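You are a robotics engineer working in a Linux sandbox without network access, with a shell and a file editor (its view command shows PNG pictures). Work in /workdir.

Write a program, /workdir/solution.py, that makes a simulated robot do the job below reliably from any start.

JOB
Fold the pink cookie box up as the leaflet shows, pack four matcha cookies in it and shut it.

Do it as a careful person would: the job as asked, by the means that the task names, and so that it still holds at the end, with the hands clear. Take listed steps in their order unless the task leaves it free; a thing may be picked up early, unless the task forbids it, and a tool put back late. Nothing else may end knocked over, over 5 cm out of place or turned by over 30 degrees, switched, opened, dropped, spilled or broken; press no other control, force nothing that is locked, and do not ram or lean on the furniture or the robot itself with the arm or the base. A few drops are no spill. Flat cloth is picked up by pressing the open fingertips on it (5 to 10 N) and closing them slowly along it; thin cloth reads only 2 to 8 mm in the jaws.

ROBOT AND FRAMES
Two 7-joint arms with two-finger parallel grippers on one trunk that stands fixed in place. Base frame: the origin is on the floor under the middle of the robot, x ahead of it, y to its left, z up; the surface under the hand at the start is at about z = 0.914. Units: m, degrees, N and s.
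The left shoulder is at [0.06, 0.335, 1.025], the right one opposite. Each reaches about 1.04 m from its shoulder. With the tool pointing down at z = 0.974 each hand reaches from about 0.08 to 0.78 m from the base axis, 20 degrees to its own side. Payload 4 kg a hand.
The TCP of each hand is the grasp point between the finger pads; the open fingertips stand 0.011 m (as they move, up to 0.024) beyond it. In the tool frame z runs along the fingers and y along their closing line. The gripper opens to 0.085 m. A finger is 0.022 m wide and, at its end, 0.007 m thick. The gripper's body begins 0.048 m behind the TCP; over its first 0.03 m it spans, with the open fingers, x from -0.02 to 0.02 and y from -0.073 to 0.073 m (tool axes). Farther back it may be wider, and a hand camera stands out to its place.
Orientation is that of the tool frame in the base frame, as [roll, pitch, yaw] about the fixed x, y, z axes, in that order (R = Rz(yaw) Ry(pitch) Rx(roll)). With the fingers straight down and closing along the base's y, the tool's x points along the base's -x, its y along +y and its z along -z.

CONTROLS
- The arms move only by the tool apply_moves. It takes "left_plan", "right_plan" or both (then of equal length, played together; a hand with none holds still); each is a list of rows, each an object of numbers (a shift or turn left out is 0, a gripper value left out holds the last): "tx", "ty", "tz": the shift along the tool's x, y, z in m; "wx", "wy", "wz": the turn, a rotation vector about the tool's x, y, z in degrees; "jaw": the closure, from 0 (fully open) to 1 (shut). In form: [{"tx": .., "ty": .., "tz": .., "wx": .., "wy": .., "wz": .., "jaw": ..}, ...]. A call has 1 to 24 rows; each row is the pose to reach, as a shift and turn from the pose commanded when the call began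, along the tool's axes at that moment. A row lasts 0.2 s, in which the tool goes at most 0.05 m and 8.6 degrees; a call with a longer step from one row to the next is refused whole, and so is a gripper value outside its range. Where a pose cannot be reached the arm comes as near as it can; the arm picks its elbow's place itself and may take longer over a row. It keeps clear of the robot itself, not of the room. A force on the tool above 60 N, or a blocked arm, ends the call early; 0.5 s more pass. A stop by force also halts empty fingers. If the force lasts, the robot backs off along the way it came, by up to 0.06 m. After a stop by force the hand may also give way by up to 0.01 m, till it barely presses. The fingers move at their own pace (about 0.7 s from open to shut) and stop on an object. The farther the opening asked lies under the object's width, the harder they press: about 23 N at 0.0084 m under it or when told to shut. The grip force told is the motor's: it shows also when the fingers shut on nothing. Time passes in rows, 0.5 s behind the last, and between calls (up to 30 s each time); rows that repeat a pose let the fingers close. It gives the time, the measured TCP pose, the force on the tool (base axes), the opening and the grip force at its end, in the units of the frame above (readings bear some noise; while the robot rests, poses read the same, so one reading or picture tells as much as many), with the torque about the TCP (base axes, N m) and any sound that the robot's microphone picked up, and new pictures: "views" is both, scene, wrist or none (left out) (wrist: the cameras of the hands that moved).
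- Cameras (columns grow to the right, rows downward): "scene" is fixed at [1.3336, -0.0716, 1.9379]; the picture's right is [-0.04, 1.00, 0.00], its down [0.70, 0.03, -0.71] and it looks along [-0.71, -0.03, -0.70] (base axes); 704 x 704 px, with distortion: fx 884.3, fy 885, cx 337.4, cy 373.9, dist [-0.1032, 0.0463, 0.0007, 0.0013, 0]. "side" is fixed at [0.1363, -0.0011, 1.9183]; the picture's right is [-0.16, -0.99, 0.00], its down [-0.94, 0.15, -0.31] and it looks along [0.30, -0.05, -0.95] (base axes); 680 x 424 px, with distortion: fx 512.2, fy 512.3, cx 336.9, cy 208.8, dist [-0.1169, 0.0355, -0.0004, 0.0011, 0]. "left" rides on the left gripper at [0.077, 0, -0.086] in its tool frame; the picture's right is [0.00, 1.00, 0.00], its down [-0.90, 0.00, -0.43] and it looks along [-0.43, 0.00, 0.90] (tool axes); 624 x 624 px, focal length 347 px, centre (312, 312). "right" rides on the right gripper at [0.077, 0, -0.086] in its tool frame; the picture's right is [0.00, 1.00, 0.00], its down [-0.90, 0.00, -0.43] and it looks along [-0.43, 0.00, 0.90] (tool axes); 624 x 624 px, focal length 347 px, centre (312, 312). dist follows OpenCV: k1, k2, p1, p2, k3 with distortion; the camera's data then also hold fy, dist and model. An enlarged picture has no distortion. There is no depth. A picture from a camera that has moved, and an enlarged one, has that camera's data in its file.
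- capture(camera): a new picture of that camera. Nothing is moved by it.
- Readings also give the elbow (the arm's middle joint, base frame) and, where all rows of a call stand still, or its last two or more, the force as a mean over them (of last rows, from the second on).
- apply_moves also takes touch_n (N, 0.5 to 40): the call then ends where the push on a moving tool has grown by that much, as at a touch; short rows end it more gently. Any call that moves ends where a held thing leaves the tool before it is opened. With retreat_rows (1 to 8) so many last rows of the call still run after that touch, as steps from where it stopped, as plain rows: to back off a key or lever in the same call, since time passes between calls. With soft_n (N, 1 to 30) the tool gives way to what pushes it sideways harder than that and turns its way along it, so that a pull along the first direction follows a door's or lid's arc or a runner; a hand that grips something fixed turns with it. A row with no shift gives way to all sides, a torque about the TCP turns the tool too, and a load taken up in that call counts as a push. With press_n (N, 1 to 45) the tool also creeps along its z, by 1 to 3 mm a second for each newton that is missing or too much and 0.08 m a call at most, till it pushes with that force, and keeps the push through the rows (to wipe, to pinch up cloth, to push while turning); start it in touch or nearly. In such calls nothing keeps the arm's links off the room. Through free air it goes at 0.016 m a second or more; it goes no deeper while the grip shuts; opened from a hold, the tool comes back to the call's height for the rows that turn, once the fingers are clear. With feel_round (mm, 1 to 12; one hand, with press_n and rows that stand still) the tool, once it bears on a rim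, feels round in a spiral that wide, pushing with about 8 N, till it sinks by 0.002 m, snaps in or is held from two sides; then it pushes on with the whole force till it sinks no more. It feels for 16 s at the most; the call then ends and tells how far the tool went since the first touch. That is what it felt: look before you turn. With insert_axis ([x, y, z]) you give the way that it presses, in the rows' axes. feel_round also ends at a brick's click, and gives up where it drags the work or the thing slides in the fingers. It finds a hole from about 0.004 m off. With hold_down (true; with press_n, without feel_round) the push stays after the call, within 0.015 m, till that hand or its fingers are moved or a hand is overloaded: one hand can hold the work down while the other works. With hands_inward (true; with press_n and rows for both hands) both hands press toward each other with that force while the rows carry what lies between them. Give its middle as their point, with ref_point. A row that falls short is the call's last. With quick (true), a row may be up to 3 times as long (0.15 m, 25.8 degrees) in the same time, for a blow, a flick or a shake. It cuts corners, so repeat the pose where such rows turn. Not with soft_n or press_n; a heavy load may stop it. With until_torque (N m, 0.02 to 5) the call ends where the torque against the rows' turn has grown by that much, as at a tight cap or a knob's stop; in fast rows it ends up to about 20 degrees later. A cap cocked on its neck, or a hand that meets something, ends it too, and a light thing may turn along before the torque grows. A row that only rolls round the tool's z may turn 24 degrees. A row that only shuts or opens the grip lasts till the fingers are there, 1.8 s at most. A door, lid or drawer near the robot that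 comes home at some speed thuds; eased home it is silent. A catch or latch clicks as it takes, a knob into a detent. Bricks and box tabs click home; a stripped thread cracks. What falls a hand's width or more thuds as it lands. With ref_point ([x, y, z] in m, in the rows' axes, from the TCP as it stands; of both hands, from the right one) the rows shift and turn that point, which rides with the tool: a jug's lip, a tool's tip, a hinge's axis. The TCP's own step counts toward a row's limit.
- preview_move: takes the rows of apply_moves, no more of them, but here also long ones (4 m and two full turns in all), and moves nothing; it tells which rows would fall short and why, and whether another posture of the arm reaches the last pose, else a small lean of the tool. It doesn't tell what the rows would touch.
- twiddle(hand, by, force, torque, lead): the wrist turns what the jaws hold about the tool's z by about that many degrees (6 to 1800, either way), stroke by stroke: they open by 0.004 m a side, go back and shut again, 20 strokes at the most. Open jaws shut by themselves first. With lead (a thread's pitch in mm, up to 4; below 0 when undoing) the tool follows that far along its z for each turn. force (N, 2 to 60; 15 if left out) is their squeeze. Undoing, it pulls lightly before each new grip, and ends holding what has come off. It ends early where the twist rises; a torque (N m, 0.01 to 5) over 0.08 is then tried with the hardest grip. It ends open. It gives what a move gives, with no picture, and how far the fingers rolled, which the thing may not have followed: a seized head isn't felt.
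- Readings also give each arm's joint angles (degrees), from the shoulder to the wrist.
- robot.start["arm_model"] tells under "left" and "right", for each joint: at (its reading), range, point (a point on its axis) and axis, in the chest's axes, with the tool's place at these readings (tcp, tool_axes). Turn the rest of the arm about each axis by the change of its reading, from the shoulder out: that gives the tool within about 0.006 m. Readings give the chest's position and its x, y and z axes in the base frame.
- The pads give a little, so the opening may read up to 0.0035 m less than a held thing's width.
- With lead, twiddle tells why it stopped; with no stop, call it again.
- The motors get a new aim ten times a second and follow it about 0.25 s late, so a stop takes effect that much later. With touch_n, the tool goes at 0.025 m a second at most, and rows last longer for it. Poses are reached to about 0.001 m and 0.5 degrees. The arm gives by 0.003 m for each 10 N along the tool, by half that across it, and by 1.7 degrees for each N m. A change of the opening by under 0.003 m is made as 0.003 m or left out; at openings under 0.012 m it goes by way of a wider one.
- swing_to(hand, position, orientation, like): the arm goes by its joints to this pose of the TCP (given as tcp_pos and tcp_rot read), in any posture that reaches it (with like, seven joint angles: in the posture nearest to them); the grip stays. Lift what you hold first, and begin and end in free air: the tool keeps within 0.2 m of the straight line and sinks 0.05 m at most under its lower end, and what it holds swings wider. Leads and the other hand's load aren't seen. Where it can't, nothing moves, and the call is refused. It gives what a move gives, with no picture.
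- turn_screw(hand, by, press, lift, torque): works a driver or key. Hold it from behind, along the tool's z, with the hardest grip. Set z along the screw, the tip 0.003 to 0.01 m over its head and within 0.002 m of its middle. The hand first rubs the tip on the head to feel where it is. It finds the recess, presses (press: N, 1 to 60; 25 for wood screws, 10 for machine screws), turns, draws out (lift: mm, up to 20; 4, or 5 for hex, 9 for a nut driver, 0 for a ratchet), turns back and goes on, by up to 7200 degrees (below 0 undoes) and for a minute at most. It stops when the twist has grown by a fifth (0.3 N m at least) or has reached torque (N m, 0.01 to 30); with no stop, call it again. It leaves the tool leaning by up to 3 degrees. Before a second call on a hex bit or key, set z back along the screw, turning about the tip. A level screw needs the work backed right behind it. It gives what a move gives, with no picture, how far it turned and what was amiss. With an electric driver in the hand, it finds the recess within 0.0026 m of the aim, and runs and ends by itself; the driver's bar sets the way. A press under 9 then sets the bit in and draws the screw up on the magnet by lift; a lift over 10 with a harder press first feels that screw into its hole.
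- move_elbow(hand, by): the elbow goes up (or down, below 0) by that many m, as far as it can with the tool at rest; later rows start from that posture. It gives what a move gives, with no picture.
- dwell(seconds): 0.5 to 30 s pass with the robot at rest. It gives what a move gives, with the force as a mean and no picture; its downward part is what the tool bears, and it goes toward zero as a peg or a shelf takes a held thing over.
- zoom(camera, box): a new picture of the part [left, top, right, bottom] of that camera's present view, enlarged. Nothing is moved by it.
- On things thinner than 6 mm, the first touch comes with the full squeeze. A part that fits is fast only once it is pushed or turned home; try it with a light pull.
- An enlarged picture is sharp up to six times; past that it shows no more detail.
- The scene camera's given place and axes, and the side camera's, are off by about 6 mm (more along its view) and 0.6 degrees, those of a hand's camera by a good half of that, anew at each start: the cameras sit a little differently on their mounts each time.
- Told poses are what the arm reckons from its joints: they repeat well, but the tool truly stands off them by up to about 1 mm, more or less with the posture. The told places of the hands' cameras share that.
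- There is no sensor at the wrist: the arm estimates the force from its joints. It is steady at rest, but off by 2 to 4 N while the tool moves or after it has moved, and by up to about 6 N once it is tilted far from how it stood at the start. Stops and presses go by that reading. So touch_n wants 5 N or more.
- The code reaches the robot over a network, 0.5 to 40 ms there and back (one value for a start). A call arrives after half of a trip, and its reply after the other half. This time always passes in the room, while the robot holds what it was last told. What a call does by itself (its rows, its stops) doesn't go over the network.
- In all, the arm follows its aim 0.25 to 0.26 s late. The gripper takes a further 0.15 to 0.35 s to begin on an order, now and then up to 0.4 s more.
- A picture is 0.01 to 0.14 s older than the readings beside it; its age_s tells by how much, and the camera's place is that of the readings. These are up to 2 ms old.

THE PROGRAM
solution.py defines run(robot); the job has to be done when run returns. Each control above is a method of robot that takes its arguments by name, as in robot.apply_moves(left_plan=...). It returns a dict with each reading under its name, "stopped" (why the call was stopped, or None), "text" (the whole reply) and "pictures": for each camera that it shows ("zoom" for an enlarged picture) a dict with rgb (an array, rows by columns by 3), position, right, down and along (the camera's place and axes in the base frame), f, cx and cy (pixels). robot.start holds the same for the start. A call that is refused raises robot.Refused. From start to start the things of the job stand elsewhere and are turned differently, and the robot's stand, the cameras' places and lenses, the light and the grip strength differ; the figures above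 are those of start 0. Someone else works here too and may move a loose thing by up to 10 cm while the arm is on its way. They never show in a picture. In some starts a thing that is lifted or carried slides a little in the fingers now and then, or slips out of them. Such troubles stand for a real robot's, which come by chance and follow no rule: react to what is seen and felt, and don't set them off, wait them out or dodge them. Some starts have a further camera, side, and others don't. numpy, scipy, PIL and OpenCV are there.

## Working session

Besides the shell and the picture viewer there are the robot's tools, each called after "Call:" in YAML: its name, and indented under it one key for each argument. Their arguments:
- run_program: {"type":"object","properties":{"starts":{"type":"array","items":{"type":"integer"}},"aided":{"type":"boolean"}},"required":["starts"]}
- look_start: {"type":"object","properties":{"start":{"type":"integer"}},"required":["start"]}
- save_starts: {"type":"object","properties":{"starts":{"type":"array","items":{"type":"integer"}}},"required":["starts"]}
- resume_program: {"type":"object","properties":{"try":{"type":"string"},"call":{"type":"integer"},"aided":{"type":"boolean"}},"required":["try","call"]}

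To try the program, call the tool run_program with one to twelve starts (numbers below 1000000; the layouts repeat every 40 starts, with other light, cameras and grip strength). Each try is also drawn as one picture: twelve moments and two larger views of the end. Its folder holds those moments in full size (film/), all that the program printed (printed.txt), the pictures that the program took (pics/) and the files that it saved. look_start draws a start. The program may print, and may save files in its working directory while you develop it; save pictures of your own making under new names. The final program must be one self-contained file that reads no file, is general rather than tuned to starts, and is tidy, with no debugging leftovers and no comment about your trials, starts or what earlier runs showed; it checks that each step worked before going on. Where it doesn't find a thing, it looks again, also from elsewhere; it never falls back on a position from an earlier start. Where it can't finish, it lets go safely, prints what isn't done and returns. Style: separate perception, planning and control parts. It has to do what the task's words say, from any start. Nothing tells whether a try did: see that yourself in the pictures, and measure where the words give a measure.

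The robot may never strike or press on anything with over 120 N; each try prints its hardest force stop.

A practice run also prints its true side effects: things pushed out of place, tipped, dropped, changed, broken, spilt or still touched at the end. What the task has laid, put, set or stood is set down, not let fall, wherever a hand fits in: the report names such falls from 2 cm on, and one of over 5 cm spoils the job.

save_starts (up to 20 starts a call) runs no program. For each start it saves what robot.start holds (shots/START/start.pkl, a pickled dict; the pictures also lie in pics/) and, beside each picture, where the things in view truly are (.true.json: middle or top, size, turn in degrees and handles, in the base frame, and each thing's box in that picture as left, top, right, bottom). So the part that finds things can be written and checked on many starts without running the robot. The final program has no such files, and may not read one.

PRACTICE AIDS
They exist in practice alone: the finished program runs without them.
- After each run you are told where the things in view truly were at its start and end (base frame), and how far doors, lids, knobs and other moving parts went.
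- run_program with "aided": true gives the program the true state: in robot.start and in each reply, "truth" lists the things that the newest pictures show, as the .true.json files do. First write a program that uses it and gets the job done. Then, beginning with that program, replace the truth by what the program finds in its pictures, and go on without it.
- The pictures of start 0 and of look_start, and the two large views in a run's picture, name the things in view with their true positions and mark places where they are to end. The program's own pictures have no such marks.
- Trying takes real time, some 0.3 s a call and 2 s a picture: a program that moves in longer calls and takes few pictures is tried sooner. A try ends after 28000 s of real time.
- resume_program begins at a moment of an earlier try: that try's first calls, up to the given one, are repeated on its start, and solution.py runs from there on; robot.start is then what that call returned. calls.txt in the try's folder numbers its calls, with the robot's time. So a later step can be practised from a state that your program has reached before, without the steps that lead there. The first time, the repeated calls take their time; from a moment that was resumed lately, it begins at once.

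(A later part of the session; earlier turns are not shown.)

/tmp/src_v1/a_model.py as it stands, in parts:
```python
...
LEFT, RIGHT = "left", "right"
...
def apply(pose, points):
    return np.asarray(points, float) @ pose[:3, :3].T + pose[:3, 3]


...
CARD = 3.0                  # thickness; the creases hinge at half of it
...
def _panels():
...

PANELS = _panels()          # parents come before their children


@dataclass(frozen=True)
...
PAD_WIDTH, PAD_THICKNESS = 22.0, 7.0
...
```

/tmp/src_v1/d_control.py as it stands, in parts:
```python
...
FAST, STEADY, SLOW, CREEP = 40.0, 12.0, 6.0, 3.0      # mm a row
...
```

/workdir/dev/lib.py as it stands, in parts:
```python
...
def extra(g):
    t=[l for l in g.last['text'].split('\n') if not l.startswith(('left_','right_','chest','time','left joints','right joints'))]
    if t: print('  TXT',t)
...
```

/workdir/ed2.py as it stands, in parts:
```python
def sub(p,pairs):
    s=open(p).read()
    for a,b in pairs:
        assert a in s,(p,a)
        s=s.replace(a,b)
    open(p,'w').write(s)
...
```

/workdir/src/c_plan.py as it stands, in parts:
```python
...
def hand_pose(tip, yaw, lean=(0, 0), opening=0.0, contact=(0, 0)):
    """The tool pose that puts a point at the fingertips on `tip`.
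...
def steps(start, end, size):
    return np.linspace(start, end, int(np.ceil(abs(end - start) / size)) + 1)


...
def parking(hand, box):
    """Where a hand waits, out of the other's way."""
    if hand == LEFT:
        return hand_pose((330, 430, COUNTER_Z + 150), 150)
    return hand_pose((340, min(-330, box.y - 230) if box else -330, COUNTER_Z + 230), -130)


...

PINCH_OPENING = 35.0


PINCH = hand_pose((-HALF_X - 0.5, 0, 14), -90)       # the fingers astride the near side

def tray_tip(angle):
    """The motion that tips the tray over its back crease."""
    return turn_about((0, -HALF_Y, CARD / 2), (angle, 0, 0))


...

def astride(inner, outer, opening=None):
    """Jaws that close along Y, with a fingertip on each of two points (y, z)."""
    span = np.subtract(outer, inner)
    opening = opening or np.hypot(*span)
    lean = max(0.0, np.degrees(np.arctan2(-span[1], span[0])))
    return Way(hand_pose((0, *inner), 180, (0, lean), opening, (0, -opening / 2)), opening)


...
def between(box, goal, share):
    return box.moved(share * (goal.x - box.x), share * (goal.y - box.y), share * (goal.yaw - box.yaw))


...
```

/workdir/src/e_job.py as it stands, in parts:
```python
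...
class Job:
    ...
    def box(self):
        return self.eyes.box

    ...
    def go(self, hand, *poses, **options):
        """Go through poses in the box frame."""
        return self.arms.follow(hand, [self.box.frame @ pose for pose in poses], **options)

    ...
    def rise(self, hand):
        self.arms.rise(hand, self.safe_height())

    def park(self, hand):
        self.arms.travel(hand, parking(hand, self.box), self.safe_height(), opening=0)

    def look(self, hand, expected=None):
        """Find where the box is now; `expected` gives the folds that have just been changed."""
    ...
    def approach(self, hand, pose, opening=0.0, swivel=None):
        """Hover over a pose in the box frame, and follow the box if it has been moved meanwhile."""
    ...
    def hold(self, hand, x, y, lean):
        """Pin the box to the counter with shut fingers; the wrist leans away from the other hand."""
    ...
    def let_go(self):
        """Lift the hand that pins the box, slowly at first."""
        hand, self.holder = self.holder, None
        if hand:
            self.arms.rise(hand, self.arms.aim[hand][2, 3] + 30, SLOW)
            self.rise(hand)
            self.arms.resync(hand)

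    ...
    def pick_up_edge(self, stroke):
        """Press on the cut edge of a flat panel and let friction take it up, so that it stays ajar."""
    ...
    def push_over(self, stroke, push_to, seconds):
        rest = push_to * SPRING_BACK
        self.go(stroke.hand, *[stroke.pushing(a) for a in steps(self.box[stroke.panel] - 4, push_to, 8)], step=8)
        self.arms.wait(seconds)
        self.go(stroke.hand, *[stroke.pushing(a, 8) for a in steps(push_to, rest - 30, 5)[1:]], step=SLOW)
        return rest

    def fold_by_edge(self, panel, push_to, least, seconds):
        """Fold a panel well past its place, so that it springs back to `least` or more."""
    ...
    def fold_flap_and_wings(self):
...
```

```bash
cd /workdir && cat src/e_job.py
```

```text
# ======================================================================================
# The job
# ======================================================================================

TRIES = 3
OTHER = {LEFT: RIGHT, RIGHT: LEFT}
OUTWARD = {LEFT: 1, RIGHT: -1}
HOLD_FORCE = 35.0
SPRING_BACK = 0.57          # the share of a fold that stays once it has been held for a while
CARD_READING, COOKIE_READING = 2.8, 49.8


class Job:
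    """Each step looks at the box, acts, looks again and is repeated if it fell short."""

    def __init__(self, robot):
        self.arms = Arms(robot)
        self.eyes = Eyes(self.arms)
        self.holder = None      # the hand that pins the box,
        self.pin = None         # and where
        self.first_y = None     # where the blank lay; the room's right side is clear from there

    @property
    def box(self):
        return self.eyes.box

    def stages(self):
        return [("finding the box", self.survey),
                ("folding the sides", self.fold_sides),
                ("folding the ears", self.fold_ears),
                ("folding the front wall", self.fold_front_wall),
                ("folding the back wall", self.fold_back_wall),
                ("folding the flap and wings", self.fold_flap_and_wings),
                ("packing the cookies", self.pack_cookies),
                ("shutting the lid", self.shut_lid)]

    # ---- Getting about and looking

    def go(self, hand, *poses, **options):
        """Go through poses in the box frame."""
        return self.arms.follow(hand, [self.box.frame @ pose for pose in poses], **options)

    def safe_height(self):
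        top = max(corners[:, 2].max() for corners in self.box.panel_corners().values()) if self.box else 0
        return max(top + 55, COUNTER_Z + 125)

    def above(self, hand, pose):
        return self.arms.raised(hand, self.box.frame @ pose, self.safe_height())

    def rise(self, hand):
        self.arms.rise(hand, self.safe_height())

    def park(self, hand):
        self.arms.travel(hand, parking(hand, self.box), self.safe_height(), opening=0)

    def look(self, hand, expected=None):
        """Find where the box is now; `expected` gives the folds that have just been changed."""
        expected = expected or {}
        self.eyes.box = self.box.folded(expected)
        views = [self.eyes.view(camera) for camera in ([hand, "scene"] if expected else [hand])]
        if self.eyes.track(views, list(expected)):
            return
        views += [self.eyes.view(camera) for camera in self.eyes.cameras if camera != hand]
        if self.eyes.track(views, list(expected)):
            return
        self.arms.rise(hand, self.safe_height() + 90)
        if not self.eyes.track(views + [self.eyes.view(hand)], list(expected)):
            raise JobError("the box can't be made out")

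    def approach(self, hand, pose, opening=0.0, swivel=None):
        """Hover over a pose in the box frame, and follow the box if it has been moved meanwhile."""
        for _ in range(TRIES + 1):
            goal = self.box.frame @ pose
            self.arms.travel(hand, self.above(hand, pose), self.safe_height(), opening, swivel)
            self.look(hand)
            moved = np.linalg.norm((self.box.frame @ pose - goal)[:2, 3])
            if moved < 15:
                if moved > 2:
                    self.arms.follow(hand, [self.above(hand, pose)])
                return
        raise JobError("the box doesn't stay put")

    def view_from(self, hand, x, y, height, yaw):
        self.arms.travel(hand, view_pose(self.arms.models[hand], x, y, height, yaw), self.safe_height(), opening=0)
        return self.eyes.view(hand)

    def survey(self):
        """Find the blank, the cookies and the free part of the counter, and calibrate the cameras."""
        for hand in (LEFT, RIGHT):
            self.arms.centre_wrist(hand)
            self.park(hand)
        for _ in range(TRIES):
            self.search()
            views = []
            for hand in (RIGHT, LEFT):
                for x, y, height, yaw in SURVEY[hand]:
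                    views.append(self.view_from(hand, self.box.x + x, self.box.y + y, height, yaw))
                self.park(hand)
            views += [self.eyes.view(camera) for camera in self.eyes.cameras if camera not in (LEFT, RIGHT)]
            if self.eyes.calibrate(views):
                self.eyes.measure_counter(views)
                self.eyes.spot_cookies(views)
                self.first_y = self.box.y
                return
        raise JobError("the views of the blank don't agree")

    def search(self):
        views = [self.eyes.view(camera) for camera in self.eyes.cameras]
        for hand, y, yaw in ((RIGHT, -250, -180), (LEFT, 150, 180), (None, 0, 0)):
            if self.eyes.find_blank(views):
                return
            if hand:
                views.append(self.view_from(hand, 520, y, 240, yaw))
                self.park(hand)
        raise JobError("no flat pink blank is in sight")

    # ---- Holding and shifting the box

    def hold(self, hand, x, y, lean):
        """Pin the box to the counter with shut fingers; the wrist leans away from the other hand."""
        upright = hand_pose((x, y, 9), 180, (0, OUTWARD[hand] * lean))
        pose = inverse(self.box.frame) @ eased(self.arms.models[hand], self.box.frame @ upright)
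        self.approach(hand, pose)
        self.go(hand, pose, step=STEADY)
        self.arms.press(hand, (0, 0, -1), HOLD_FORCE, [self.arms.aim[hand]] * 9, hold_down=True)
        if self.arms.tip(hand)[2] > COUNTER_Z + 11:
            raise JobError("the fingers don't come down on the card")
        self.let_go()
        self.holder, self.pin = hand, (x, y, lean)

    def keep_hold(self):
        """Pin the box anew if the hold has given way or the box isn't under it as planned."""
        hand = self.holder
        place = apply(inverse(self.box.frame), self.arms.tip(hand))
        if self.arms.force(hand)[2] < HOLD_FORCE / 2 or np.linalg.norm(place[:2] - self.pin[:2]) > 20:
            self.let_go()
            self.park(OTHER[hand])
            self.hold(hand, *self.pin)

    def let_go(self):
        """Lift the hand that pins the box, slowly at first."""
        hand, self.holder = self.holder, None
        if hand:
            self.arms.rise(hand, self.arms.aim[hand][2, 3] + 30, SLOW)
            self.rise(hand)
            self.arms.resync(hand)

    def pinch(self):
        """Take the box by its near side."""
        for _ in range(TRIES):
            self.approach(RIGHT, PINCH, PINCH_OPENING)
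            self.go(RIGHT, PINCH, step=STEADY)
            self.arms.grip(RIGHT, 0)
            if self.arms.holds(RIGHT, CARD_READING):
                return
            self.unpinch()
        raise JobError("the fingers don't get hold of the side")

    def unpinch(self):
        self.arms.grip(RIGHT, PINCH_OPENING)
        self.arms.follow(RIGHT, [backed_off(self.arms.aim[RIGHT], 55)], step=STEADY)
        self.rise(RIGHT)

    def slide(self, route):
        """Draw the pinched box through the places of a route."""
        for place in route:
            path = [between(self.box, place, share).frame @ PINCH for share in np.linspace(0, 1, 7)[1:]]
            held = self.arms.follow(RIGHT, path, step=STEADY, holding=CARD_READING)
            self.eyes.box = carried(self.box, PINCH, self.arms.aim[RIGHT])
            if not held:
                return

    def put_in_place(self, y, margin):
        """Slide the box to where both hands can work on it, as near to `y` as the cookies allow."""
        def route():
            return plan_slide(self.box, self.eyes.counter, self.eyes.cookies, y, self.first_y - 50, margin)

        for _ in range(TRIES):
            if is_near(self.box, route()[-1]):
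                return
            self.let_go()
            self.park(LEFT)
            self.pinch()
            self.slide(route())
            self.unpinch()
            self.look(RIGHT)

    # ---- Folding

    def pick_up_edge(self, stroke):
        """Press on the cut edge of a flat panel and let friction take it up, so that it stays ajar."""
        self.go(stroke.hand, shift(*stroke.outward * 12) @ stroke.lifting(0), stroke.lifting(0), step=CREEP)
        path = [stroke.lifting(0)] * 3 + [stroke.lifting(rock / 5, rock) for rock in (5, 10, 15, 20)]
        path += [stroke.lifting(4, 20, twist) for twist in (0, -1)]
        path += [stroke.lifting(angle, 20, -1) for angle in np.linspace(7, stroke.ajar, 15)]
        if stroke.force:
            inward = -self.box.frame[:3, :3] @ stroke.outward
            self.arms.press(stroke.hand, inward, stroke.force, [self.box.frame @ pose for pose in path])
        else:
            self.go(stroke.hand, *path, step=STEADY)
            self.arms.wait(4)
        self.go(stroke.hand, stroke.beside(stroke.length + 8, stroke.length * sin(stroke.ajar)), step=STEADY, pause=1)
        self.arms.resync(stroke.hand)
        return stroke.ajar / 2

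    def push_over(self, stroke, push_to, seconds):
        rest = push_to * SPRING_BACK
        self.go(stroke.hand, *[stroke.pushing(a) for a in steps(self.box[stroke.panel] - 4, push_to, 8)], step=8)
        self.arms.wait(seconds)
        self.go(stroke.hand, *[stroke.pushing(a, 8) for a in steps(push_to, rest - 30, 5)[1:]], step=SLOW)
        return rest

    def fold_by_edge(self, panel, push_to, least, seconds):
        """Fold a panel well past its place, so that it springs back to `least` or more."""
        stroke = EDGE_STROKES[panel]
        hand = stroke.hand
        if self.box[panel] >= least:
            return
        self.approach(hand, stroke.outside(self.box[panel]))
        for _ in range(2 * TRIES):
            self.keep_hold()
            angle = self.box[panel]
            self.arms.travel(hand, self.above(hand, stroke.outside(angle)), self.safe_height(), opening=0)
            self.go(hand, stroke.outside(angle), step=2 * STEADY)
            if angle > 0.8 * least:
                push_to = min(172.0, push_to + (least + 3 - angle) / SPRING_BACK)
            rest = self.pick_up_edge(stroke) if angle < 14 or not stroke.force else self.push_over(stroke, push_to, seconds)
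            self.rise(hand)
            self.look(hand, {panel: rest, **{ear: -13 * (rest > 60) for ear in PANELS if "ear" in ear.split() and PANELS[ear].parent == panel}})
            if self.box[panel] >= least:
                return
        raise JobError(f"the {panel} doesn't stay folded")

    def fold_sides(self):
        self.hold(LEFT, 0, 45, 24)
        self.fold_by_edge("near side", 151, 78, 15)
        self.put_in_place(max(self.first_y, -100), margin=8)
        if not self.holder:
            self.park(RIGHT)
            self.hold(LEFT, 0, 45, 24)
        self.fold_by_edge("far side", 156, 78, 15)

    def fold_ear(self, hand, ear, push_to):
        for _ in range(TRIES):
            angles = steps(self.box[ear] - 6, push_to, 9)
            start, *path = easiest(self.arms.models[hand], self.box, (
                [ear_pose(self.box, ear, angles[0], OUTWARD[hand] * lean, gap=7)]
                + [ear_pose(self.box, ear, angle, OUTWARD[hand] * lean) for angle in angles] for lean in (0, 10, 20, 30)))
            self.approach(hand, start)
            self.go(hand, start, step=2 * STEADY)
            self.go(hand, *path, step=STEADY)
            self.arms.wait(5)
            self.go(hand, *[pose for pose, angle in zip(path, angles) if angle > 62][::-1], step=STEADY)
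            self.rise(hand)
            self.look(hand, {ear: push_to * SPRING_BACK})
            if self.box[ear] >= 76:
                return
            push_to = min(168, push_to + 8)
        raise JobError(f"the {ear} doesn't stay folded")

    def fold_ears(self):
        for ear in ("far back ear", "near back ear"):
            self.fold_ear(RIGHT, ear, 160)
        self.hold(RIGHT, 0, -40, 20)
        for ear in ("far front ear", "near front ear"):
            self.fold_ear(LEFT, ear, 150)

    def roll_front_wall(self):
        """Raise the front wall and roll its top and the inner wall over the ears."""
        if self.box["wall top"] + self.box["inner wall"] < 45:
            angle = self.box["front wall"] - 4
            start = shift(y=20) @ wall_lift(angle, 0)
            self.approach(LEFT, start)
            self.go(LEFT, start, step=2 * STEADY)
            self.go(LEFT, *[wall_lift(a, 0) for a in steps(angle, 88, 6)], step=STEADY)
            ways = [Way(wall_lift(88, opening), opening) for opening in (18, 36, 55)]
            ways += [wall_roll(angle) for angle in (30, 60, 90)]
        else:
            start = wall_gather(WALL * cos(self.box["front wall"]) + 6)
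            self.approach(LEFT, start.pose, start.opening)
            self.go(LEFT, start.pose, step=2 * STEADY)
            ways = [wall_gather(0)]
        for way in ways + [wall_roll(angle) for angle in (110, 130, 150, 160, 170, 180)]:
            self.go(LEFT, way.pose, step=5, opening=way.opening, pause=2)
        self.arms.grip(LEFT, 0)
        self.arms.follow(LEFT, [shift(z=-9) @ self.arms.aim[LEFT]], step=CREEP)
        self.arms.grip(LEFT, 30)
        self.rise(LEFT)

    def latch_front_wall(self):
        """Press on the wall's top, which sends the tabs home."""
        top = hand_pose((0, HALF_Y - WALL_TOP, 58), 180, (0, 10))
        self.arms.travel(LEFT, self.above(LEFT, top), self.safe_height(), opening=0)
        self.go(LEFT, top, step=2 * STEADY)
        self.arms.press(LEFT, (0, 0, -1), 22, [self.arms.aim[LEFT]] * 8)
        self.rise(LEFT)

    def fold_front_wall(self):
        self.fold_by_edge("front wall", 0, 20, 0)
        self.arms.heard = ""
        for _ in range(TRIES + 1):
            self.keep_hold()
            self.roll_front_wall()
            self.look(LEFT, {"front wall": 90, "wall top": 81, "inner wall": 98})
            if self.box["front wall"] > 80 and self.arms.heard.count("click") < 2:
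                self.latch_front_wall()
            if self.box["front wall"] > 80 and self.arms.heard.count("click") >= 2:
                return
        raise JobError("the front wall doesn't lock")

    def fold_back_wall(self):
        """Hold the lid flat and tip the tray over the back crease."""
        self.put_in_place(max(self.first_y + 20, -110), margin=35)
        self.let_go()
        self.hold(RIGHT, 0, -175, 27)
        for _ in range(TRIES):
            first = self.box["back wall"] if self.box.tipped else 0
            angles = steps(max(0, first - 3), 89, 3)
            start, *path = easiest(self.arms.models[LEFT], self.box, (
                [tray_push(angles[0], lean, gap=17)] + [tray_push(angle, lean) for angle in angles]
                for lean in ((0, 20), (-10, 25), (-18, 30), (-25, 35))))
            self.approach(LEFT, start)
            self.keep_hold()
            self.go(LEFT, start, step=2 * STEADY)
            self.go(LEFT, path[0], step=CREEP)
            self.go(LEFT, *path[1:], step=STEADY)
            self.arms.wait(8)
            back = [pose for pose, angle in zip(path, angles) if angle > 56][::-1]
            self.go(LEFT, *back, shift(y=30, z=30) @ back[-1], step=STEADY)
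            self.eyes.box = replace(self.box.folded({"back wall": 48}), tipped=True)
            self.rise(LEFT)
            self.look(LEFT, {"back wall": 48})
            if self.box["back wall"] > 35:
                return
        raise JobError("the back wall doesn't stay folded")

    def fold_flap_and_wings(self):
        self.let_go()
        self.park(RIGHT)
        self.hold(LEFT, 0, -185, 24)
        self.fold_by_edge("flap", 112, 48, 5)
        for wing in ("near wing", "far wing"):
            self.fold_by_edge(wing, 168, 88, 5)
        self.park(RIGHT)
        self.let_go()
        self.lower_tray()

    def lower_tray(self):
        """Press the tipped tray back onto the counter, which lifts the lid again."""
        path = [hand_pose(apply(tray_tip(angle), (0, 0, CARD + 1)), 90)
                for angle in steps(self.box["back wall"] + 8, 0, 4)]
        self.arms.travel(LEFT, self.above(LEFT, path[0]), self.safe_height())
        self.go(LEFT, path[0])
        self.go(LEFT, *path, step=SLOW, pause=2)
        self.eyes.box = replace(self.box, tipped=False)
        self.rise(LEFT)
        self.look(LEFT, {"back wall": self.box["back wall"]})

    # ---- Packing

    def look_for_cookies(self, *cameras):
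        self.eyes.spot_cookies([self.eyes.view(camera) for camera in cameras])

    def search_cookies(self):
        """Look over the counter from high up, on both sides of the box."""
        for y in (330, 130, -70):
            view = self.view_from(LEFT, self.box.x + 30, self.box.y + y, 240, 90)
            self.eyes.spot_cookies([view, self.eyes.view("scene")])
            if len(self.eyes.cookies) >= len(SLOTS):
                return

    def pick_cookie(self, cookie, least_lean):
        """Take the cookie seen at this place, after a last look from just above it. Returns the lean, or None."""
        for _ in range(TRIES):
            others = [other for other in self.eyes.cookies if other is not cookie]
            yaw, lean = choose_grasp(self.arms.models[LEFT], cookie, least_lean, others, self.box, self.eyes.counter)
            grasp = cookie_pose(cookie, yaw, lean)
            self.arms.travel(LEFT, shift(z=55) @ grasp, self.safe_height(), COOKIE_OPENING)
            self.look_for_cookies(LEFT)
            seen = min(self.eyes.cookies, key=lambda place: np.linalg.norm(place - cookie), default=None)
            if seen is None or np.linalg.norm(seen - cookie) > 40:
                return None
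            if np.linalg.norm(seen - cookie) < 8:
                self.arms.follow(LEFT, [shift(*seen - cookie + (0, 0, z)) @ grasp for z in (25, 0)], step=STEADY)
                self.arms.grip(LEFT, COOKIE_GRIP)
                self.eyes.forget_cookie(seen)
                return lean if self.arms.holds(LEFT, COOKIE_READING) else None
            cookie = seen
        return None

    def place_cookie(self, slot):
        def pose(height):
            return cookie_pose((slot.x, slot.y, CARD + height), slot.yaw, slot.lean)

        def carried_to(pose):
            return self.arms.raised(LEFT, pose, COUNTER_Z + WALL + 42)

        path = [carried_to(self.arms.aim[LEFT]), carried_to(self.box.frame @ pose(0))]
        if not self.arms.follow(LEFT, path, step=30, pause=1, holding=COOKIE_READING):
            return
        self.look(LEFT)
        path = [carried_to(self.box.frame @ pose(0)), self.box.frame @ pose(3)]
        if self.arms.follow(LEFT, path, step=STEADY, holding=COOKIE_READING):
            self.arms.grip(LEFT, COOKIE_RELEASE)

    def pack_cookies(self):
        self.look_for_cookies(LEFT, "scene")
        for _ in range(TRIES * len(SLOTS)):
            if len(self.eyes.cookies) < len(SLOTS):
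                self.search_cookies()
            free, loose = sort_cookies(self.arms.models[LEFT], self.box, self.eyes.cookies)
            if not free:
                return
            if not loose:
                break
            lean = self.pick_cookie(loose[0], free[0].lean)
            if lean:
                self.place_cookie(free[0]._replace(lean=lean))
            else:
                self.arms.grip(LEFT, COOKIE_RELEASE)
            self.rise(LEFT)
            self.look_for_cookies(LEFT, "scene")
        raise JobError("a cookie is missing from the box")

    # ---- Shutting

    def stop_box(self, hand, end, gap):
        """Set the open fingers against the front or back wall, from `gap` away."""
        self.approach(hand, wall_stop(end, gap), STOP_OPENING)
        self.go(hand, wall_stop(end, gap), step=2 * STEADY)
        self.go(hand, wall_stop(end), step=8)

    def bend_lid(self):
        """Raise the back wall by the lid and bend the lid over till its wings hook behind the ears."""
        back, lid = self.box["back wall"], self.box["lid"]
        self.stop_box(LEFT, 1, 10)
        self.approach(RIGHT, lid_push(back, lid, gap=35))
        self.go(RIGHT, lid_push(back, lid, gap=35), step=2 * STEADY)
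        self.go(RIGHT, *[lid_push(a, lid + 4) for a in steps(back - 2, 90, 5)],
                *[lid_push(90, a, 85) for a in steps(lid + 4, 76, 6)], step=STEADY)
        self.arms.wait(8)
        self.go(RIGHT, lid_push(90, 68, 85), step=CREEP)
        self.go(LEFT, shift(y=35, z=25) @ wall_stop(1), shift(y=60, z=110) @ wall_stop(1))
        self.eyes.box = self.box.folded({"back wall": 84, "lid": 74})

    def take_over_lid(self):
        """The left hand takes over holding the lid down, and the right one goes behind the back wall."""
        ways = [lid_tuck(angle, 62, opening=STOP_OPENING).pose for angle in (56, 63, 69)]
        self.arms.travel(LEFT, self.above(LEFT, ways[0]), self.safe_height(), STOP_OPENING)
        self.look(LEFT, {"back wall": 84, "lid": 74})
        self.go(LEFT, *ways, step=STEADY)
        self.go(RIGHT, lid_push(90, 45, 75), step=STEADY)
        self.go(RIGHT, shift(z=75) @ wall_stop(-1, 25), wall_stop(-1, 25), step=2 * STEADY, opening=STOP_OPENING)
        self.go(RIGHT, wall_stop(-1), step=SLOW)

    def tuck_lid(self):
        """Bring the lid down with one finger while the other bends the flap in behind the front wall."""
        for way in (lid_tuck(68, 50), lid_tuck(68, 80), lid_tuck(69, 108), lid_tuck(74, 110), lid_tuck(79, 106),
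                    lid_tuck(83, 85, 12), lid_tuck(84, 60, 12, 50)):
            self.go(LEFT, way.pose, step=5, opening=way.opening, pause=2)
        self.arms.rise(LEFT, self.arms.aim[LEFT][2, 3] + 30, SLOW)
        self.rise(LEFT)
        self.look(LEFT, {"back wall": 87, "lid": 86, "flap": 90})

    def press_lid(self):
        self.go(LEFT, hand_pose((0, 50, 85), 180, (0, 10)), opening=0, pause=3)
        self.go(LEFT, hand_pose((0, 50, 51.5), 180, (0, 10)), step=SLOW)
        self.arms.wait(8)
        self.arms.rise(LEFT, self.safe_height(), STEADY)

    def shut_lid(self):
        for _ in range(TRIES):
            self.bend_lid()
            self.take_over_lid()
            self.tuck_lid()
            if self.box["lid"] > 78:
                self.press_lid()
            self.go(RIGHT, wall_stop(-1, 45), step=STEADY)
            self.park(RIGHT)
            self.arms.wait(3)
            self.look(LEFT, {"back wall": 88, "lid": 92})
            if is_shut(self.box):
                return
        raise JobError("the lid doesn't stay shut")

    # ---- Ending

    def clear_hands(self):
        """Let go of everything and take both hands away."""
        self.let_go()
        if self.arms.holds(RIGHT, CARD_READING):
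            self.unpinch()
        for hand in (LEFT, RIGHT):
            self.park(hand)


def run(robot):
    job = Job(robot)
    stages = job.stages()
    for number, (_, stage) in enumerate(stages):
        try:
            stage()
        except (JobError, robot.Refused) as error:
            print(f"Stopped: {error}. Not done: {', '.join(name for name, _ in stages[number:])}.")
            break
    else:
        print("The box is folded, packed with four cookies and shut.")
    try:
        job.clear_hands()
    except (JobError, robot.Refused) as error:
        print(f"The hands couldn't be taken clear: {error}.")
```

```bash
cd /workdir && cat build.sh dev/hooks.py dev/oracle.py dev/top.py resume.py tr.py dev/mock.py ed2.py
```

```text
#!/bin/bash
# build.sh final | dev | oracle [extra file]
cd /workdir
case $1 in
 final) cat src/*.py > solution.py;;
 dev) cat src/*.py dev/hooks.py dev/watch.py $2 > solution.py;;
 oracle) cat src/*.py dev/hooks.py dev/oracle.py $2 > solution.py;;
esac
python3 -m py_compile solution.py && wc -l solution.py


# ---------------- development hooks ----------------
import sys, pickle, time, traceback
_log = open('log.txt', 'w')
def log(*a): _log.write(' '.join(str(x) for x in a) + '\n'); _log.flush()
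def short(n): return n.replace(' wing','wg').replace('near','n').replace('far','f') if 'wing' in n else ''.join(w[0] for w in n.split()) if ' ' in n else n
EDGES = {(445,-122):300,(653,-160):450,(612,-110):450,(488,-47):350,(518,-110):350,(512,-203):350,(480,-193):350,(417,-109):300,(527,-97):350,(465,-210):250,(591,-133):450,(479,-3):300,(483,-129):250,(503,-89):350,(635,-144):400,(606,-231):400,(530,-106):400,(535,-112):300,(496,-177):300,(535,-197):350}
PIVOT = {'near side':(-76.5,0),'far side':(76.5,0),'back wall':(0,-81.6),'front wall':(0,81.6),'lid':(0,-131.6),'flap':(0,-284.6),'wall top':(0,131.6),'inner wall':(0,138.2)}
def tname(n):
    n = n.replace('pink cookie box', '').strip().replace('right', 'near').replace('left', 'far').replace('lid wing', 'wing').replace('lid flap', 'flap')
    return n or 'base'
def true_box(things, prior):
    T = {tname(t['name']): t for t in things if 'pink' in t['name']}
    folds = {n: float(t['now']) for n, t in T.items() if 'now' in t}
    box = (prior or Box(0, 0, 0)).folded(folds)
    if 'base' in T and box.tipped and 'back wall' not in folds: box = box.folded({'back wall': T['base']['tilt']})
    F = box.panel_frames(); A = []; B = []
    for n, t in T.items():
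        if n in PIVOT and n not in ('flap', 'inner wall', 'wall top') or n == 'flap' and box['lid'] < 8 and 'lid' in folds and 'back wall' in folds:
            A.append(apply(F[n], (*PIVOT[n], 1.5))[:2]); B.append(np.array(t['pivot'][:2]) * 1000)
        if n == 'base': A.append(apply(F[n], (0, 0, 1.5))[:2]); B.append(np.array(t['centre'][:2]) * 1000)
    if not A: return None, folds
    A = np.array(A); B = np.array(B); a = A - A.mean(0); b = B - B.mean(0)
    yaws = [np.degrees(np.arctan2(*(-np.array(T[n]['axis'][:2]))[::-1])) for n in ('back wall', 'lid', 'flap') if n in T and False]
    y0 = T['base']['yaw'] % 360 - 180 if 'base' in T else box.yaw
    w = (a * a).sum(); yaw = np.degrees(np.arctan2((a[:, 0] * b[:, 1] - a[:, 1] * b[:, 0]).sum(), (a * b).sum())) if w > 1 else y0
    yaw = (yaw * w + y0 * 3000) / (w + 3000)
    o = B.mean(0) - turn((0, 0, yaw))[:2, :2] @ A.mean(0)
    return replace(box, x=o[0], y=o[1], yaw=yaw), folds
def where():
    f = sys._getframe(); names = []
    while f:
        if isinstance(f.f_locals.get('self'), Job) and f.f_code.co_name not in ('go', 'look', '<genexpr>'): names.append(f.f_code.co_name)
        f = f.f_back
    return '/'.join(names[::-1][-2:])
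def describe(box, names=None):
    return '(%.1f %.1f %.1f) ' % (box.x, box.y, box.yaw) + ' '.join('%s=%.0f' % (short(n), v) for n, v in box.folds.items() if (n in names if names is not None else abs(v) > .5))
_note0 = Arms._note
def _note(self, reply):
    _note0(self, reply)
    extra = [l[:150] for l in reply['text'].split('\n') if 'out of reach' in l or 'stopped' in l or 'short' in l]
    if extra or reply.get('heard'): log('   !', '%.0f' % reply['time_s'], where(), reply.get('heard') or '', *extra)
    f = max(np.linalg.norm(reply[h + '_force']) for h in (LEFT, RIGHT))
    _trace.write(repr((round(reply['time_s'], 1), where(), [(np.round(self.tip(h), 1).tolist(), np.round(self.force(h), 1).tolist(), round(self.opening(h), 1), np.round(self.angles(h)).astype(int).tolist()) for h in (LEFT, RIGHT)])) + '\n'); _trace.flush()
Arms._note = _note; _trace = open('trace.txt', 'w')
_picture0 = Arms.picture
def _picture(self, camera):
    r = self.robot.capture(camera=camera); p = r['pictures'][camera]
    p['truth'] = r.get('truth') or []; p['name'] = camera; p['outline'] = self.outline(); p['serial'] = _picture.n = getattr(_picture, 'n', 0) + 1
    p['reading'] = {k: v for k, v in self.reading.items() if k.startswith(('left_', 'right_', 'time'))}
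    pickle.dump({**p, 'rgb': cv2.imencode('.png', np.asarray(p['rgb']))[1]}, _pics); _pics.flush()
    return p
Arms.picture = _picture; _pics = open('pictures.pkl', 'wb'); _looks = open('looks.pkl', 'wb')
def record(kind, eyes, pictures, prior, extra=None):
    pickle.dump(dict(kind=kind, where=where(), serials=[p['serial'] for p in pictures], prior=prior and vars(prior), result=eyes.box and vars(eyes.box), extra=extra, t=eyes.arms.reading['time_s']), _looks); _looks.flush()
def things_of(pictures): return [t for p in pictures for t in p['truth']]
class Eyes(Eyes):
    def view(self, camera): return self.arms.picture(camera)
    def find_blank(self, views):
        self.box = true_box(things_of(views), None)[0]; record('find', self, views, None)
        if not hasattr(self, 'first'): self.first = self.box
        return self.box is not None
    def calibrate(self, views):
        prior = self.box; self.box = true_box(things_of(views), prior)[0]; record('calibrate', self, views, prior); log('survey', describe(self.box)); return True
    def measure_counter(self, views):
        e = min(EDGES.items(), key=lambda kv: np.hypot(kv[0][0] - self.first.x, kv[0][1] - self.first.y))[1]; self.counter = Counter(e, e + 370)
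    def spot_cookies(self, views):
        for t in things_of(views):
            if t['name'] == 'matcha cookie':
                c = np.array([*t['centre'][:2], t['foot_top_z'][0]]) * 1000
                self.cookies = [o for o in self.cookies if np.linalg.norm(o - c) > 40] + [c]
        self.cookies = self.cookies[-4:]
        record('cookies', self, views, self.box, [c.tolist() for c in self.cookies]); log('cookies', where(), [np.round(apply(inverse(self.box.frame), c)).astype(int).tolist() for c in self.cookies])
    def track(self, views, unsure):
        prior = self.box; box, folds = true_box(things_of(views), prior)
        if box is None or any(n not in folds for n in unsure) and len(views) < 3: return False
        self.box = box; record('track', self, views, prior, unsure)
        ch = [n for n in box.folds if n in unsure or abs(box[n] - prior[n]) > 2.5]
        log('%.0f' % self.arms.reading['time_s'], where(), describe(box, ch), *['%s?' % n for n in unsure if n not in folds]); return True
import sys; sys.path.insert(0,'.')
from rect import *; from tools_sheet import *
ims=[]
for s in range(20):
    d=pickle.load(open(f'shots/{s}/start.pkl','rb')); c,th=truth(s)
    im=ortho(d['pictures']['side'],(0,0),0,(.15,1.0),(-.85,.5),.004,.917)[::-1,::-1].copy()
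    im=(255*(im/255)**.7).astype(np.uint8)
    for x in np.arange(.2,1,.1): cv2.line(im,(0,int((1-x)/.004)),(6,int((1-x)/.004)),(255,255,0),1)
    for y in np.arange(-.8,.5,.1): cv2.line(im,(int((.5-y)/.004),205),(int((.5-y)/.004),212),(255,255,0) if abs(y)>.01 else (255,0,0),1)
    ims.append(Image.fromarray(im))
sheet(ims,4,'v/a.png',list(range(20)))
import sys,glob,pickle,subprocess,numpy as np
# resume.py run time holder mode 'code'
d=sorted(glob.glob('runs/%s*'%sys.argv[1]),key=len)[0]; t0=float(sys.argv[2]); holder=sys.argv[3]; mode=sys.argv[4]; code=sys.stdin.read()
calls=[l.split() for l in open(d+'/calls.txt')]; call=max(int(c[0]) for c in calls if float(c[1])<=t0+.05)
L=[];f=open(d+'/looks.pkl','rb')
while True:
    try: L.append(pickle.load(f))
    except EOFError: break
L=[x for x in L if x['t']<=t0+.05]
box=[x['result'] for x in L if x['result']][-1]; box={k:(float(v) if k in 'x y yaw'.split() else {a:float(b) for a,b in v.items()} if k=='folds' else v) for k,v in box.items()}
ck=[x['extra'] for x in L if x['kind']=='cookies']; ck=ck[-1] if ck else []
st=[x['extra'] for x in L if x['kind']=='state']; st=st[-1] if st else None
n=int(d.split('start')[1])%40
EDGES=[300,450,450,350,350,350,350,300,350,250,450,300,250,350,400,400,400,300,300,350]
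counter=st['counter'] if st else (EDGES[n],EDGES[n]+370)
am=[x['extra'] for x in L if x['kind']=='model']; am=am[-1] if am else pickle.load(open('shots/%d/start.pkl'%n,'rb'))['arm_model']
open('dev/extra.py','w').write('''
def run(robot):
    robot.start.setdefault('arm_model', %r); robot.start['pictures'] = dict.fromkeys(['scene','left','right','side'])
    job = Job(robot); e = job.eyes; e.box = Box(**%r); e.cookies = [np.array(c) for c in %r]; e.counter = Counter(*%r); job.holder = %r
    state = %r
    if state: e.mounts = {k: np.array(v) for k, v in state['mounts'].items()}
    record('model', e, [], None, robot.start['arm_model']); record('cookies', e, [], None, [c.tolist() for c in e.cookies]); record('state', e, [], None, state)
    try:
%s
    except JobError as error: log('JobError', error)
'''%(am,box,ck,tuple(counter),{'l':'left','r':'right'}.get(holder),st,'\n'.join('        '+l for l in code.strip('\n').split('\n'))))
subprocess.run(['./build.sh',mode,'dev/extra.py']); print(d.split('/')[1],call,calls[call-1])
import sys,glob,pickle,numpy as np
# tr.py run t0 t1 hand : tips in the box frame
d=sorted(glob.glob('runs/%s*'%sys.argv[1]),key=len)[0]; t0,t1=float(sys.argv[2]),float(sys.argv[3]); hs=sys.argv[4] if len(sys.argv)>4 else 'lr'
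L=[];f=open(d+'/looks.pkl','rb')
while True:
    try: L.append(pickle.load(f))
    except EOFError: break
for l in open(d+'/trace.txt'):
    t,w,H=eval(l)
    if not t0<=t<=t1: continue
    b=[x['result'] for x in L if x['t']<t and x['result']]; b=b[-1] if b else dict(x=0,y=0,yaw=0)
    a=np.radians(b['yaw']); R=np.array([[np.cos(a),np.sin(a),0],[-np.sin(a),np.cos(a),0],[0,0,1]])
    print('%.1f'%t,w.split('/')[-1],*['%s %s F%s o%.1f%s'%(h.upper(),' '.join('%.1f'%v for v in R@(np.array(p)-[b['x'],b['y'],914])),np.round(R@np.array(F)).astype(int).tolist(),o,' q%s'%q if 'q' in hs else '') for h,(p,F,o,q) in zip('lr',H) if h in hs])
import sys,pickle,json,glob,numpy as np,copy
sys.path.insert(0,'/workdir')
from kin import Arm
from scipy.spatial.transform import Rotation as Rot
src=''.join(open(f).read() for f in sorted(glob.glob('/workdir/src/*.py')))
exec(src)
EDGES=[300,450,450,350,350,350,350,300,350,250,450,300,250,350,400,400,400,300,300,350]
def layout(s):
    T=[]
    for f in glob.glob(f'/workdir/shots/{s}/pics/*.true.json'):
        for x in json.load(open(f))['things']:
            if not any(x['name']==t['name'] and np.allclose(x.get('centre',x.get('top')),t.get('centre',t.get('top')),atol=.003) for t in T): T.append(x)
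    b=[t for t in T if t['name']=='pink cookie box'][0]
    return Box(b['centre'][0]*1000,b['centre'][1]*1000,b['yaw']%360-180),[np.array([*np.array(t['centre'][:2])*1000,914]) for t in T if 'matcha' in t['name']]
class Refused(Exception): pass
class Robot:
    Refused=Refused
    def __init__(s,n):
        s.start=pickle.load(open(f'/workdir/shots/{n}/start.pkl','rb')); s.n=n
        s.arm={h:Arm(s.start,h) for h in (LEFT,RIGHT)}; s.q={h:np.radians(s.start[h+'_joint angles']) for h in s.arm}
        s.cmd={h:s.arm[h].fk(s.q[h])[:2] for h in s.arm}; s.op={h:85. for h in s.arm}; s.t=0; s.stats={}; s.box0,s.cookies=layout(n); s.held=None; s.calls=0; s.swings=0
        s.start=dict(s.start,**s.read())
    def read(s,**k):
        r=dict(stopped=None,text='',time_s=s.t)
        for h in s.arm:
            p,R,_,_=s.arm[h].fk(s.q[h]); r[h+'_tcp_pos']=p; r[h+'_tcp_rot']=Rot.from_matrix(R).as_euler('xyz',degrees=True); r[h+'_joint angles']=np.degrees(s.q[h]); r[h+'_opening']=s.op[h]/1000; r[h+'_force']=np.array([0,0,35.*getattr(s,'down',{}).get(h,0)])
        r.update(k); return r
    def where(s):
        f=sys._getframe(); names=[]
        while f:
            if isinstance(f.f_locals.get('self'),Job): names.append(f.f_code.co_name)
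            f=f.f_back
        return '/'.join(n for n in names[::-1] if n not in('go',))
    def spheres(s,h):
        p,R,_,P=s.arm[h].fk(s.q[h]); p=p*1000;P=P*1000; o=s.op[h]/2; tl=finger_length(s.op[h]); S=[]
        for a,b in ((1,3),(3,5)): S+=[(*(P[a]+(P[b]-P[a])*t),52) for t in np.linspace(0,1,9)]
        loc=[(0,0,z,45) for z in np.linspace(-330,-95,8)]+[(x,y,-105,16) for x in (50,80) for y in (-12,12)]
        for sg in (-1,1): loc+=[(0,sg*(o+3),tl-8,9),(0,sg*(o+8),tl-25,12),(0,sg*(o+16),tl-50,18),(0,sg*45,-70,20)]
        S+=[(*(p+R@l[:3]),l[3]) for l in loc]
        return np.array(S)
    def check(s,h,err):
        A,B=s.spheres(h),s.spheres(LEFT if h==RIGHT else RIGHT); w=s.where()
        gap=(np.linalg.norm(A[:,None,:3]-B[None,:,:3],axis=2)-A[:,None,3]-B[None,:,3]).min()
        q=np.degrees(s.q[h]); lim=np.degrees(s.arm[h].lim); m=np.minimum(q-lim[:,0],lim[:,1]-q)
        back=EDGES[s.n]+370+0.3*(A[:,2]-914)-A[:,0]-A[:,3]
        vals={'arms':gap,'wall':(A[:,1]-A[:,3]).min()-(s.box0.y-470),'leaf':back[A[:,2]<914+380].min(),'j4':q[3],'reach':-err,'j6':m[5],'j7':m[6],'jo':m[[0,1,2,4]].min(),'floor':(A[:18+12,2]-A[:30,3]-914).min()}
        for k,v in vals.items():
            if k not in s.stats or v<s.stats[k][0]: s.stats[k]=(v,h[0],w)
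        if TRACE: s.trace.append((w,h,np.round(q).astype(int),vals))
    def apply_moves(s,left_plan=None,right_plan=None,**k):
        h,plan=(LEFT,left_plan) if left_plan else (RIGHT,right_plan); p0,R0=s.cmd[h]; s.calls+=1; assert len(plan)<=24
        prev=(p0,R0)
        for i,row in enumerate(plan):
            p=p0+R0@[row[a] for a in('tx','ty','tz')]; R=R0@Rot.from_rotvec([row[a] for a in('wx','wy','wz')],degrees=True).as_matrix()
            assert np.linalg.norm(p-prev[0])<=.05 and np.degrees(Rot.from_matrix(prev[1].T@R).magnitude())<=(8.6 if abs(row["wx"])+abs(row["wy"])>1e-6 else 24),s.where(); prev=(p,R)
            qq=s.arm[h].step(s.q[h],p,R,n=12); s.t+=.2
            if np.abs(qq-s.q[h]).max()<.6 and qq[3]>.05: s.q[h]=qq
            if i%3==0 or i==len(plan)-1: s.check(h,1000*np.linalg.norm(s.arm[h].fk(s.q[h])[0]-p))
        s.cmd[h]=prev; s.t+=.5; w=s.where(); heard=''
        s.down=getattr(s,'down',{}); s.down[h]=bool(k.get('hold_down'))
        if k.get('hold_down'): s.cmd[h]=(p-[0,0,.004],R); s.q[h]=s.arm[h].step(s.q[h],*s.cmd[h])
        if 'jaw' in row:
            o=85*(1-row['jaw'])
            if o<1 and w.endswith('pinch') and not w.endswith('unpinch'): o=2.8
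            if abs(o-47)<.1 and 'pick_cookie' in w:
                o=49.6; s.held=int(np.argmin([np.linalg.norm(c[:2]-p[:2]*1000) for c in s.cookies]))
            elif s.held is not None and o>50: s.cookies[s.held]=np.array([*(p+R[:,2]*.0195)[:2]*1000,917]); s.held=None
            s.op[h]=o
        if 'latch' in w: heard='click click'
        return s.read(heard=heard)
    def dwell(s,seconds): s.t+=seconds; return s.read()
    def swing_to(s,hand,position,orientation,like):
        s.q[hand]=s.arm[hand].step(np.radians(like),np.array(position),Rot.from_euler('xyz',orientation,degrees=True).as_matrix()); s.t+=2; s.swings+=1; s.check(hand,0); return s.read()
class Eyes(Eyes):
    def __init__(s,arms):
        s.arms=arms; s.r=arms.robot; s.cameras=['scene','left','right','side']; s.box=None; s.cookies=[]; s.pics=0
    def view(s,c): s.pics+=1; return c
    def find_blank(s,v): s.box=s.r.box0; return True
    def calibrate(s,v): return True
    def measure_counter(s,v): s.counter=Counter(EDGES[s.r.n],EDGES[s.r.n]+370)
    def spot_cookies(s,v): s.cookies=[c.copy() for c in s.r.cookies]
    def track(s,v,unsure): return True
TRACE=len(sys.argv)==2
def one(n):
    r=Robot(n); r.trace=[]; job=Job(r); out=[]
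    try:
        for name,st in job.stages():
            st(); out.append('(%d,%d,%d)'%(job.box.x,job.box.y,job.box.yaw))
        job.clear_hands()
    except JobError as e: out.append('ERR %s %s'%(name,e))
    lim={'arms':8,'wall':30,'leaf':10,'j4':20,'reach':-1,'j6':5,'j7':10,'jo':10,'floor':15}
    txt='%d t=%.0f calls=%d pics=%d swings=%d %s'%(n,r.t,r.calls,job.eyes.pics,r.swings,' '.join(dict.fromkeys(out)))
    for k,v in r.stats.items():
        if v[0]<lim[k]: txt+='\n      %s %.0f %s %s'%(k,*v)
    if TRACE:
        last=None;acc={}
        for w,h,q,vals in r.trace+[(None,None,None,None)]:
            if (w,h)!=last and last:
                bad={k:round(v) for k,v in acc.items() if v<lim[k]+(10 if k!='reach' else 0)}
                if bad: txt+='\n%s %s %s %s'%(last[1][0],last[0],lq,bad)
                acc={}
            if w is None: break
            last=(w,h); lq=q
            for k,v in vals.items(): acc[k]=min(acc.get(k,1e9),v)
    return txt
if __name__=='__main__':
    from multiprocessing import Pool
    ns=[int(a) for a in sys.argv[1:]] or range(20)
    with Pool(2) as p:
        for t in p.imap(one,ns): print(t,flush=True)
def sub(p,pairs):
    s=open(p).read()
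    for a,b in pairs:
        assert a in s,(p,a)
        s=s.replace(a,b)
    open(p,'w').write(s)
def between(p,a,b,new):
    s=open(p).read(); i=s.index(a); j=s.index(b,i) if b else len(s)
    open(p,'w').write(s[:i]+new+s[j:])
```

```bash
cd /workdir && export OMP_NUM_THREADS=1 OPENBLAS_NUM_THREADS=1 && python3 - <<'E'
from ed2 import *
between('src/e_job.py','    def fold_flap_and_wings','    # ---- Packing','''    def fold_flap_and_wings(self):
        self.let_go()
        self.park(RIGHT)
        self.hold(LEFT, 0, -185, 24)
        self.fold_by_edge("flap", 112, 48, 5)
        for wing in ("near wing", "far wing"):
            self.fold_by_edge(wing, 168, 88, 5)
        self.let_go()
        self.park(LEFT)

    def lower_tray(self):
        """Press the tipped tray back onto the counter, which lifts the lid again."""
        start, *path = [tray_press(angle) for angle in steps(self.box["back wall"] + 12, 0, 4)]
        self.approach(RIGHT, start)
        self.go(RIGHT, start, step=2 * STEADY)
        self.go(RIGHT, *path, step=CREEP, pause=2)
        self.eyes.box = replace(self.box, tipped=False)
        self.rise(RIGHT)
        self.look(RIGHT, {"back wall": self.box["back wall"]})
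        self.park(RIGHT)

''')
sub('src/e_job.py',[('''                ("packing the cookies"''','''                ("setting the tray level", self.lower_tray),
                ("packing the cookies"'''),
('''            rest = self.pick_up_edge(stroke) if angle < 14 or not stroke.force else self.push_over(stroke, push_to, seconds)
            self.rise(hand)
            self.look(hand, {panel: rest, **{ear: -13 * (rest > 60) for ear in PANELS if "ear" in ear.split() and PANELS[ear].parent == panel}})
''','''            if angle < 14 or not stroke.force:
                expected = {panel: self.pick_up_edge(stroke)}
            else:
                expected = {panel: self.push_over(stroke, push_to, seconds)}
                expected.update({ear: -15 for ear in EARS if PANELS[ear].parent == panel})
            self.rise(hand)
            self.look(hand, expected)
''')])
sub('src/a_model.py',[('''PANELS = _panels()          # parents come before their children
''','''PANELS = _panels()          # parents come before their children
EARS = [name for name in PANELS if name.endswith(" ear")]
'''),('''        return None


    def reaches''','''        return None

    def reaches''')])
sub('src/c_plan.py',[('''def astride(''','''def tray_press(angle):
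    """The fingertips on the base of the tipped tray."""
    return hand_pose(apply(tray_tip(angle), (0, -25, CARD + 2)), -270, (0, -10), contact=(0, PAD_WIDTH / 2 * min(1, angle / 10)))


def astride('''),('box.y - 230','box.y - 280'),('''PINCH_OPENING = 35.0


PINCH''','''PINCH_OPENING = 35.0
PINCH''')])
sub('resume.py',[("job.holder = %r\n","job.holder = %r\n    job.first_y = %r; job.pin = PIN\n"),("{'l':'left','r':'right'}.get(holder),st,","{'l':'left','r':'right'}.get(holder),float(first_y),st,"),
("open('dev/extra.py','w').write('''\ndef run","first_y=[-122,-160,-110,-47,-110,-203,-193,-109,-97,-210,-133,-3,-129,-89,-144,-231,-106,-112,-177,-197][n] if n<20 else [x['result'] for x in L if x['result']][0]['y']\npin=eval(sys.argv[5]) if len(sys.argv)>5 else (0,45,24)\nopen('dev/extra.py','w').write('\\nPIN=%r\\n'%(pin,)+'''\ndef run")])
E
python3 dev/mock.py
```

```text
0 t=664 calls=239 pics=96 swings=24 (445,-122,27) (450,-127,0) (450,-102,0)
1 t=674 calls=242 pics=96 swings=23 (653,-160,-20) (545,-100,0) (545,-110,0)
      arms 7 r fold_flap_and_wings/fold_by_edge/push_over
2 t=681 calls=242 pics=96 swings=28 (612,-110,-11) (545,-120,0) (545,-90,0)
3 t=665 calls=239 pics=96 swings=25 (488,-47,7) (480,-77,0) (480,-27,0)
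4 t=643 calls=232 pics=94 swings=22 (518,-110,-14) (480,-100,0)
      wall 29 r shut_lid/bend_lid/approach
5 t=673 calls=241 pics=96 swings=25 (512,-203,-8) (480,-186,0) (480,-110,0)
6 t=667 calls=241 pics=96 swings=23 (480,-193,-30) (480,-157,0) (480,-110,0)
7 t=666 calls=239 pics=96 swings=25 (417,-109,18) (450,-109,0) (450,-89,0)
8 t=672 calls=239 pics=96 swings=27 (527,-97,7) (480,-97,0) (480,-77,0)
9 t=674 calls=240 pics=96 swings=26 (465,-210,-10) (400,-210,0) (400,-120,0)
10 t=686 calls=242 pics=96 swings=29 (591,-133,-32) (545,-155,0) (545,-110,0)
      arms 7 r fold_flap_and_wings/fold_by_edge/push_over
11 t=655 calls=239 pics=96 swings=21 (479,-3,-11) (450,-3,0) (450,17,0)
12 t=643 calls=231 pics=94 swings=22 (483,-129,0) (400,-119,0)
      wall 28 r shut_lid/bend_lid/approach
13 t=670 calls=239 pics=96 swings=26 (503,-89,-2) (480,-89,0) (480,-69,0)
14 t=680 calls=241 pics=96 swings=26 (635,-144,6) (495,-194,0) (495,-110,0)
15 t=683 calls=241 pics=96 swings=28 (606,-231,-18) (495,-223,0) (495,-129,0)
16 t=667 calls=240 pics=96 swings=24 (530,-106,-20) (495,-118,0) (495,-86,0)
17 t=668 calls=239 pics=96 swings=24 (535,-112,-4) (450,-162,0) (450,-112,0)
      wall 19 r shut_lid/bend_lid/approach
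18 t=682 calls=241 pics=96 swings=28 (496,-177,-15) (450,-207,0) (450,-129,0)
19 t=675 calls=241 pics=96 swings=25 (535,-197,-16) (480,-227,0) (480,-149,0)
```

```bash
cd /workdir && ./build.sh oracle
```

```text
1377 solution.py
```

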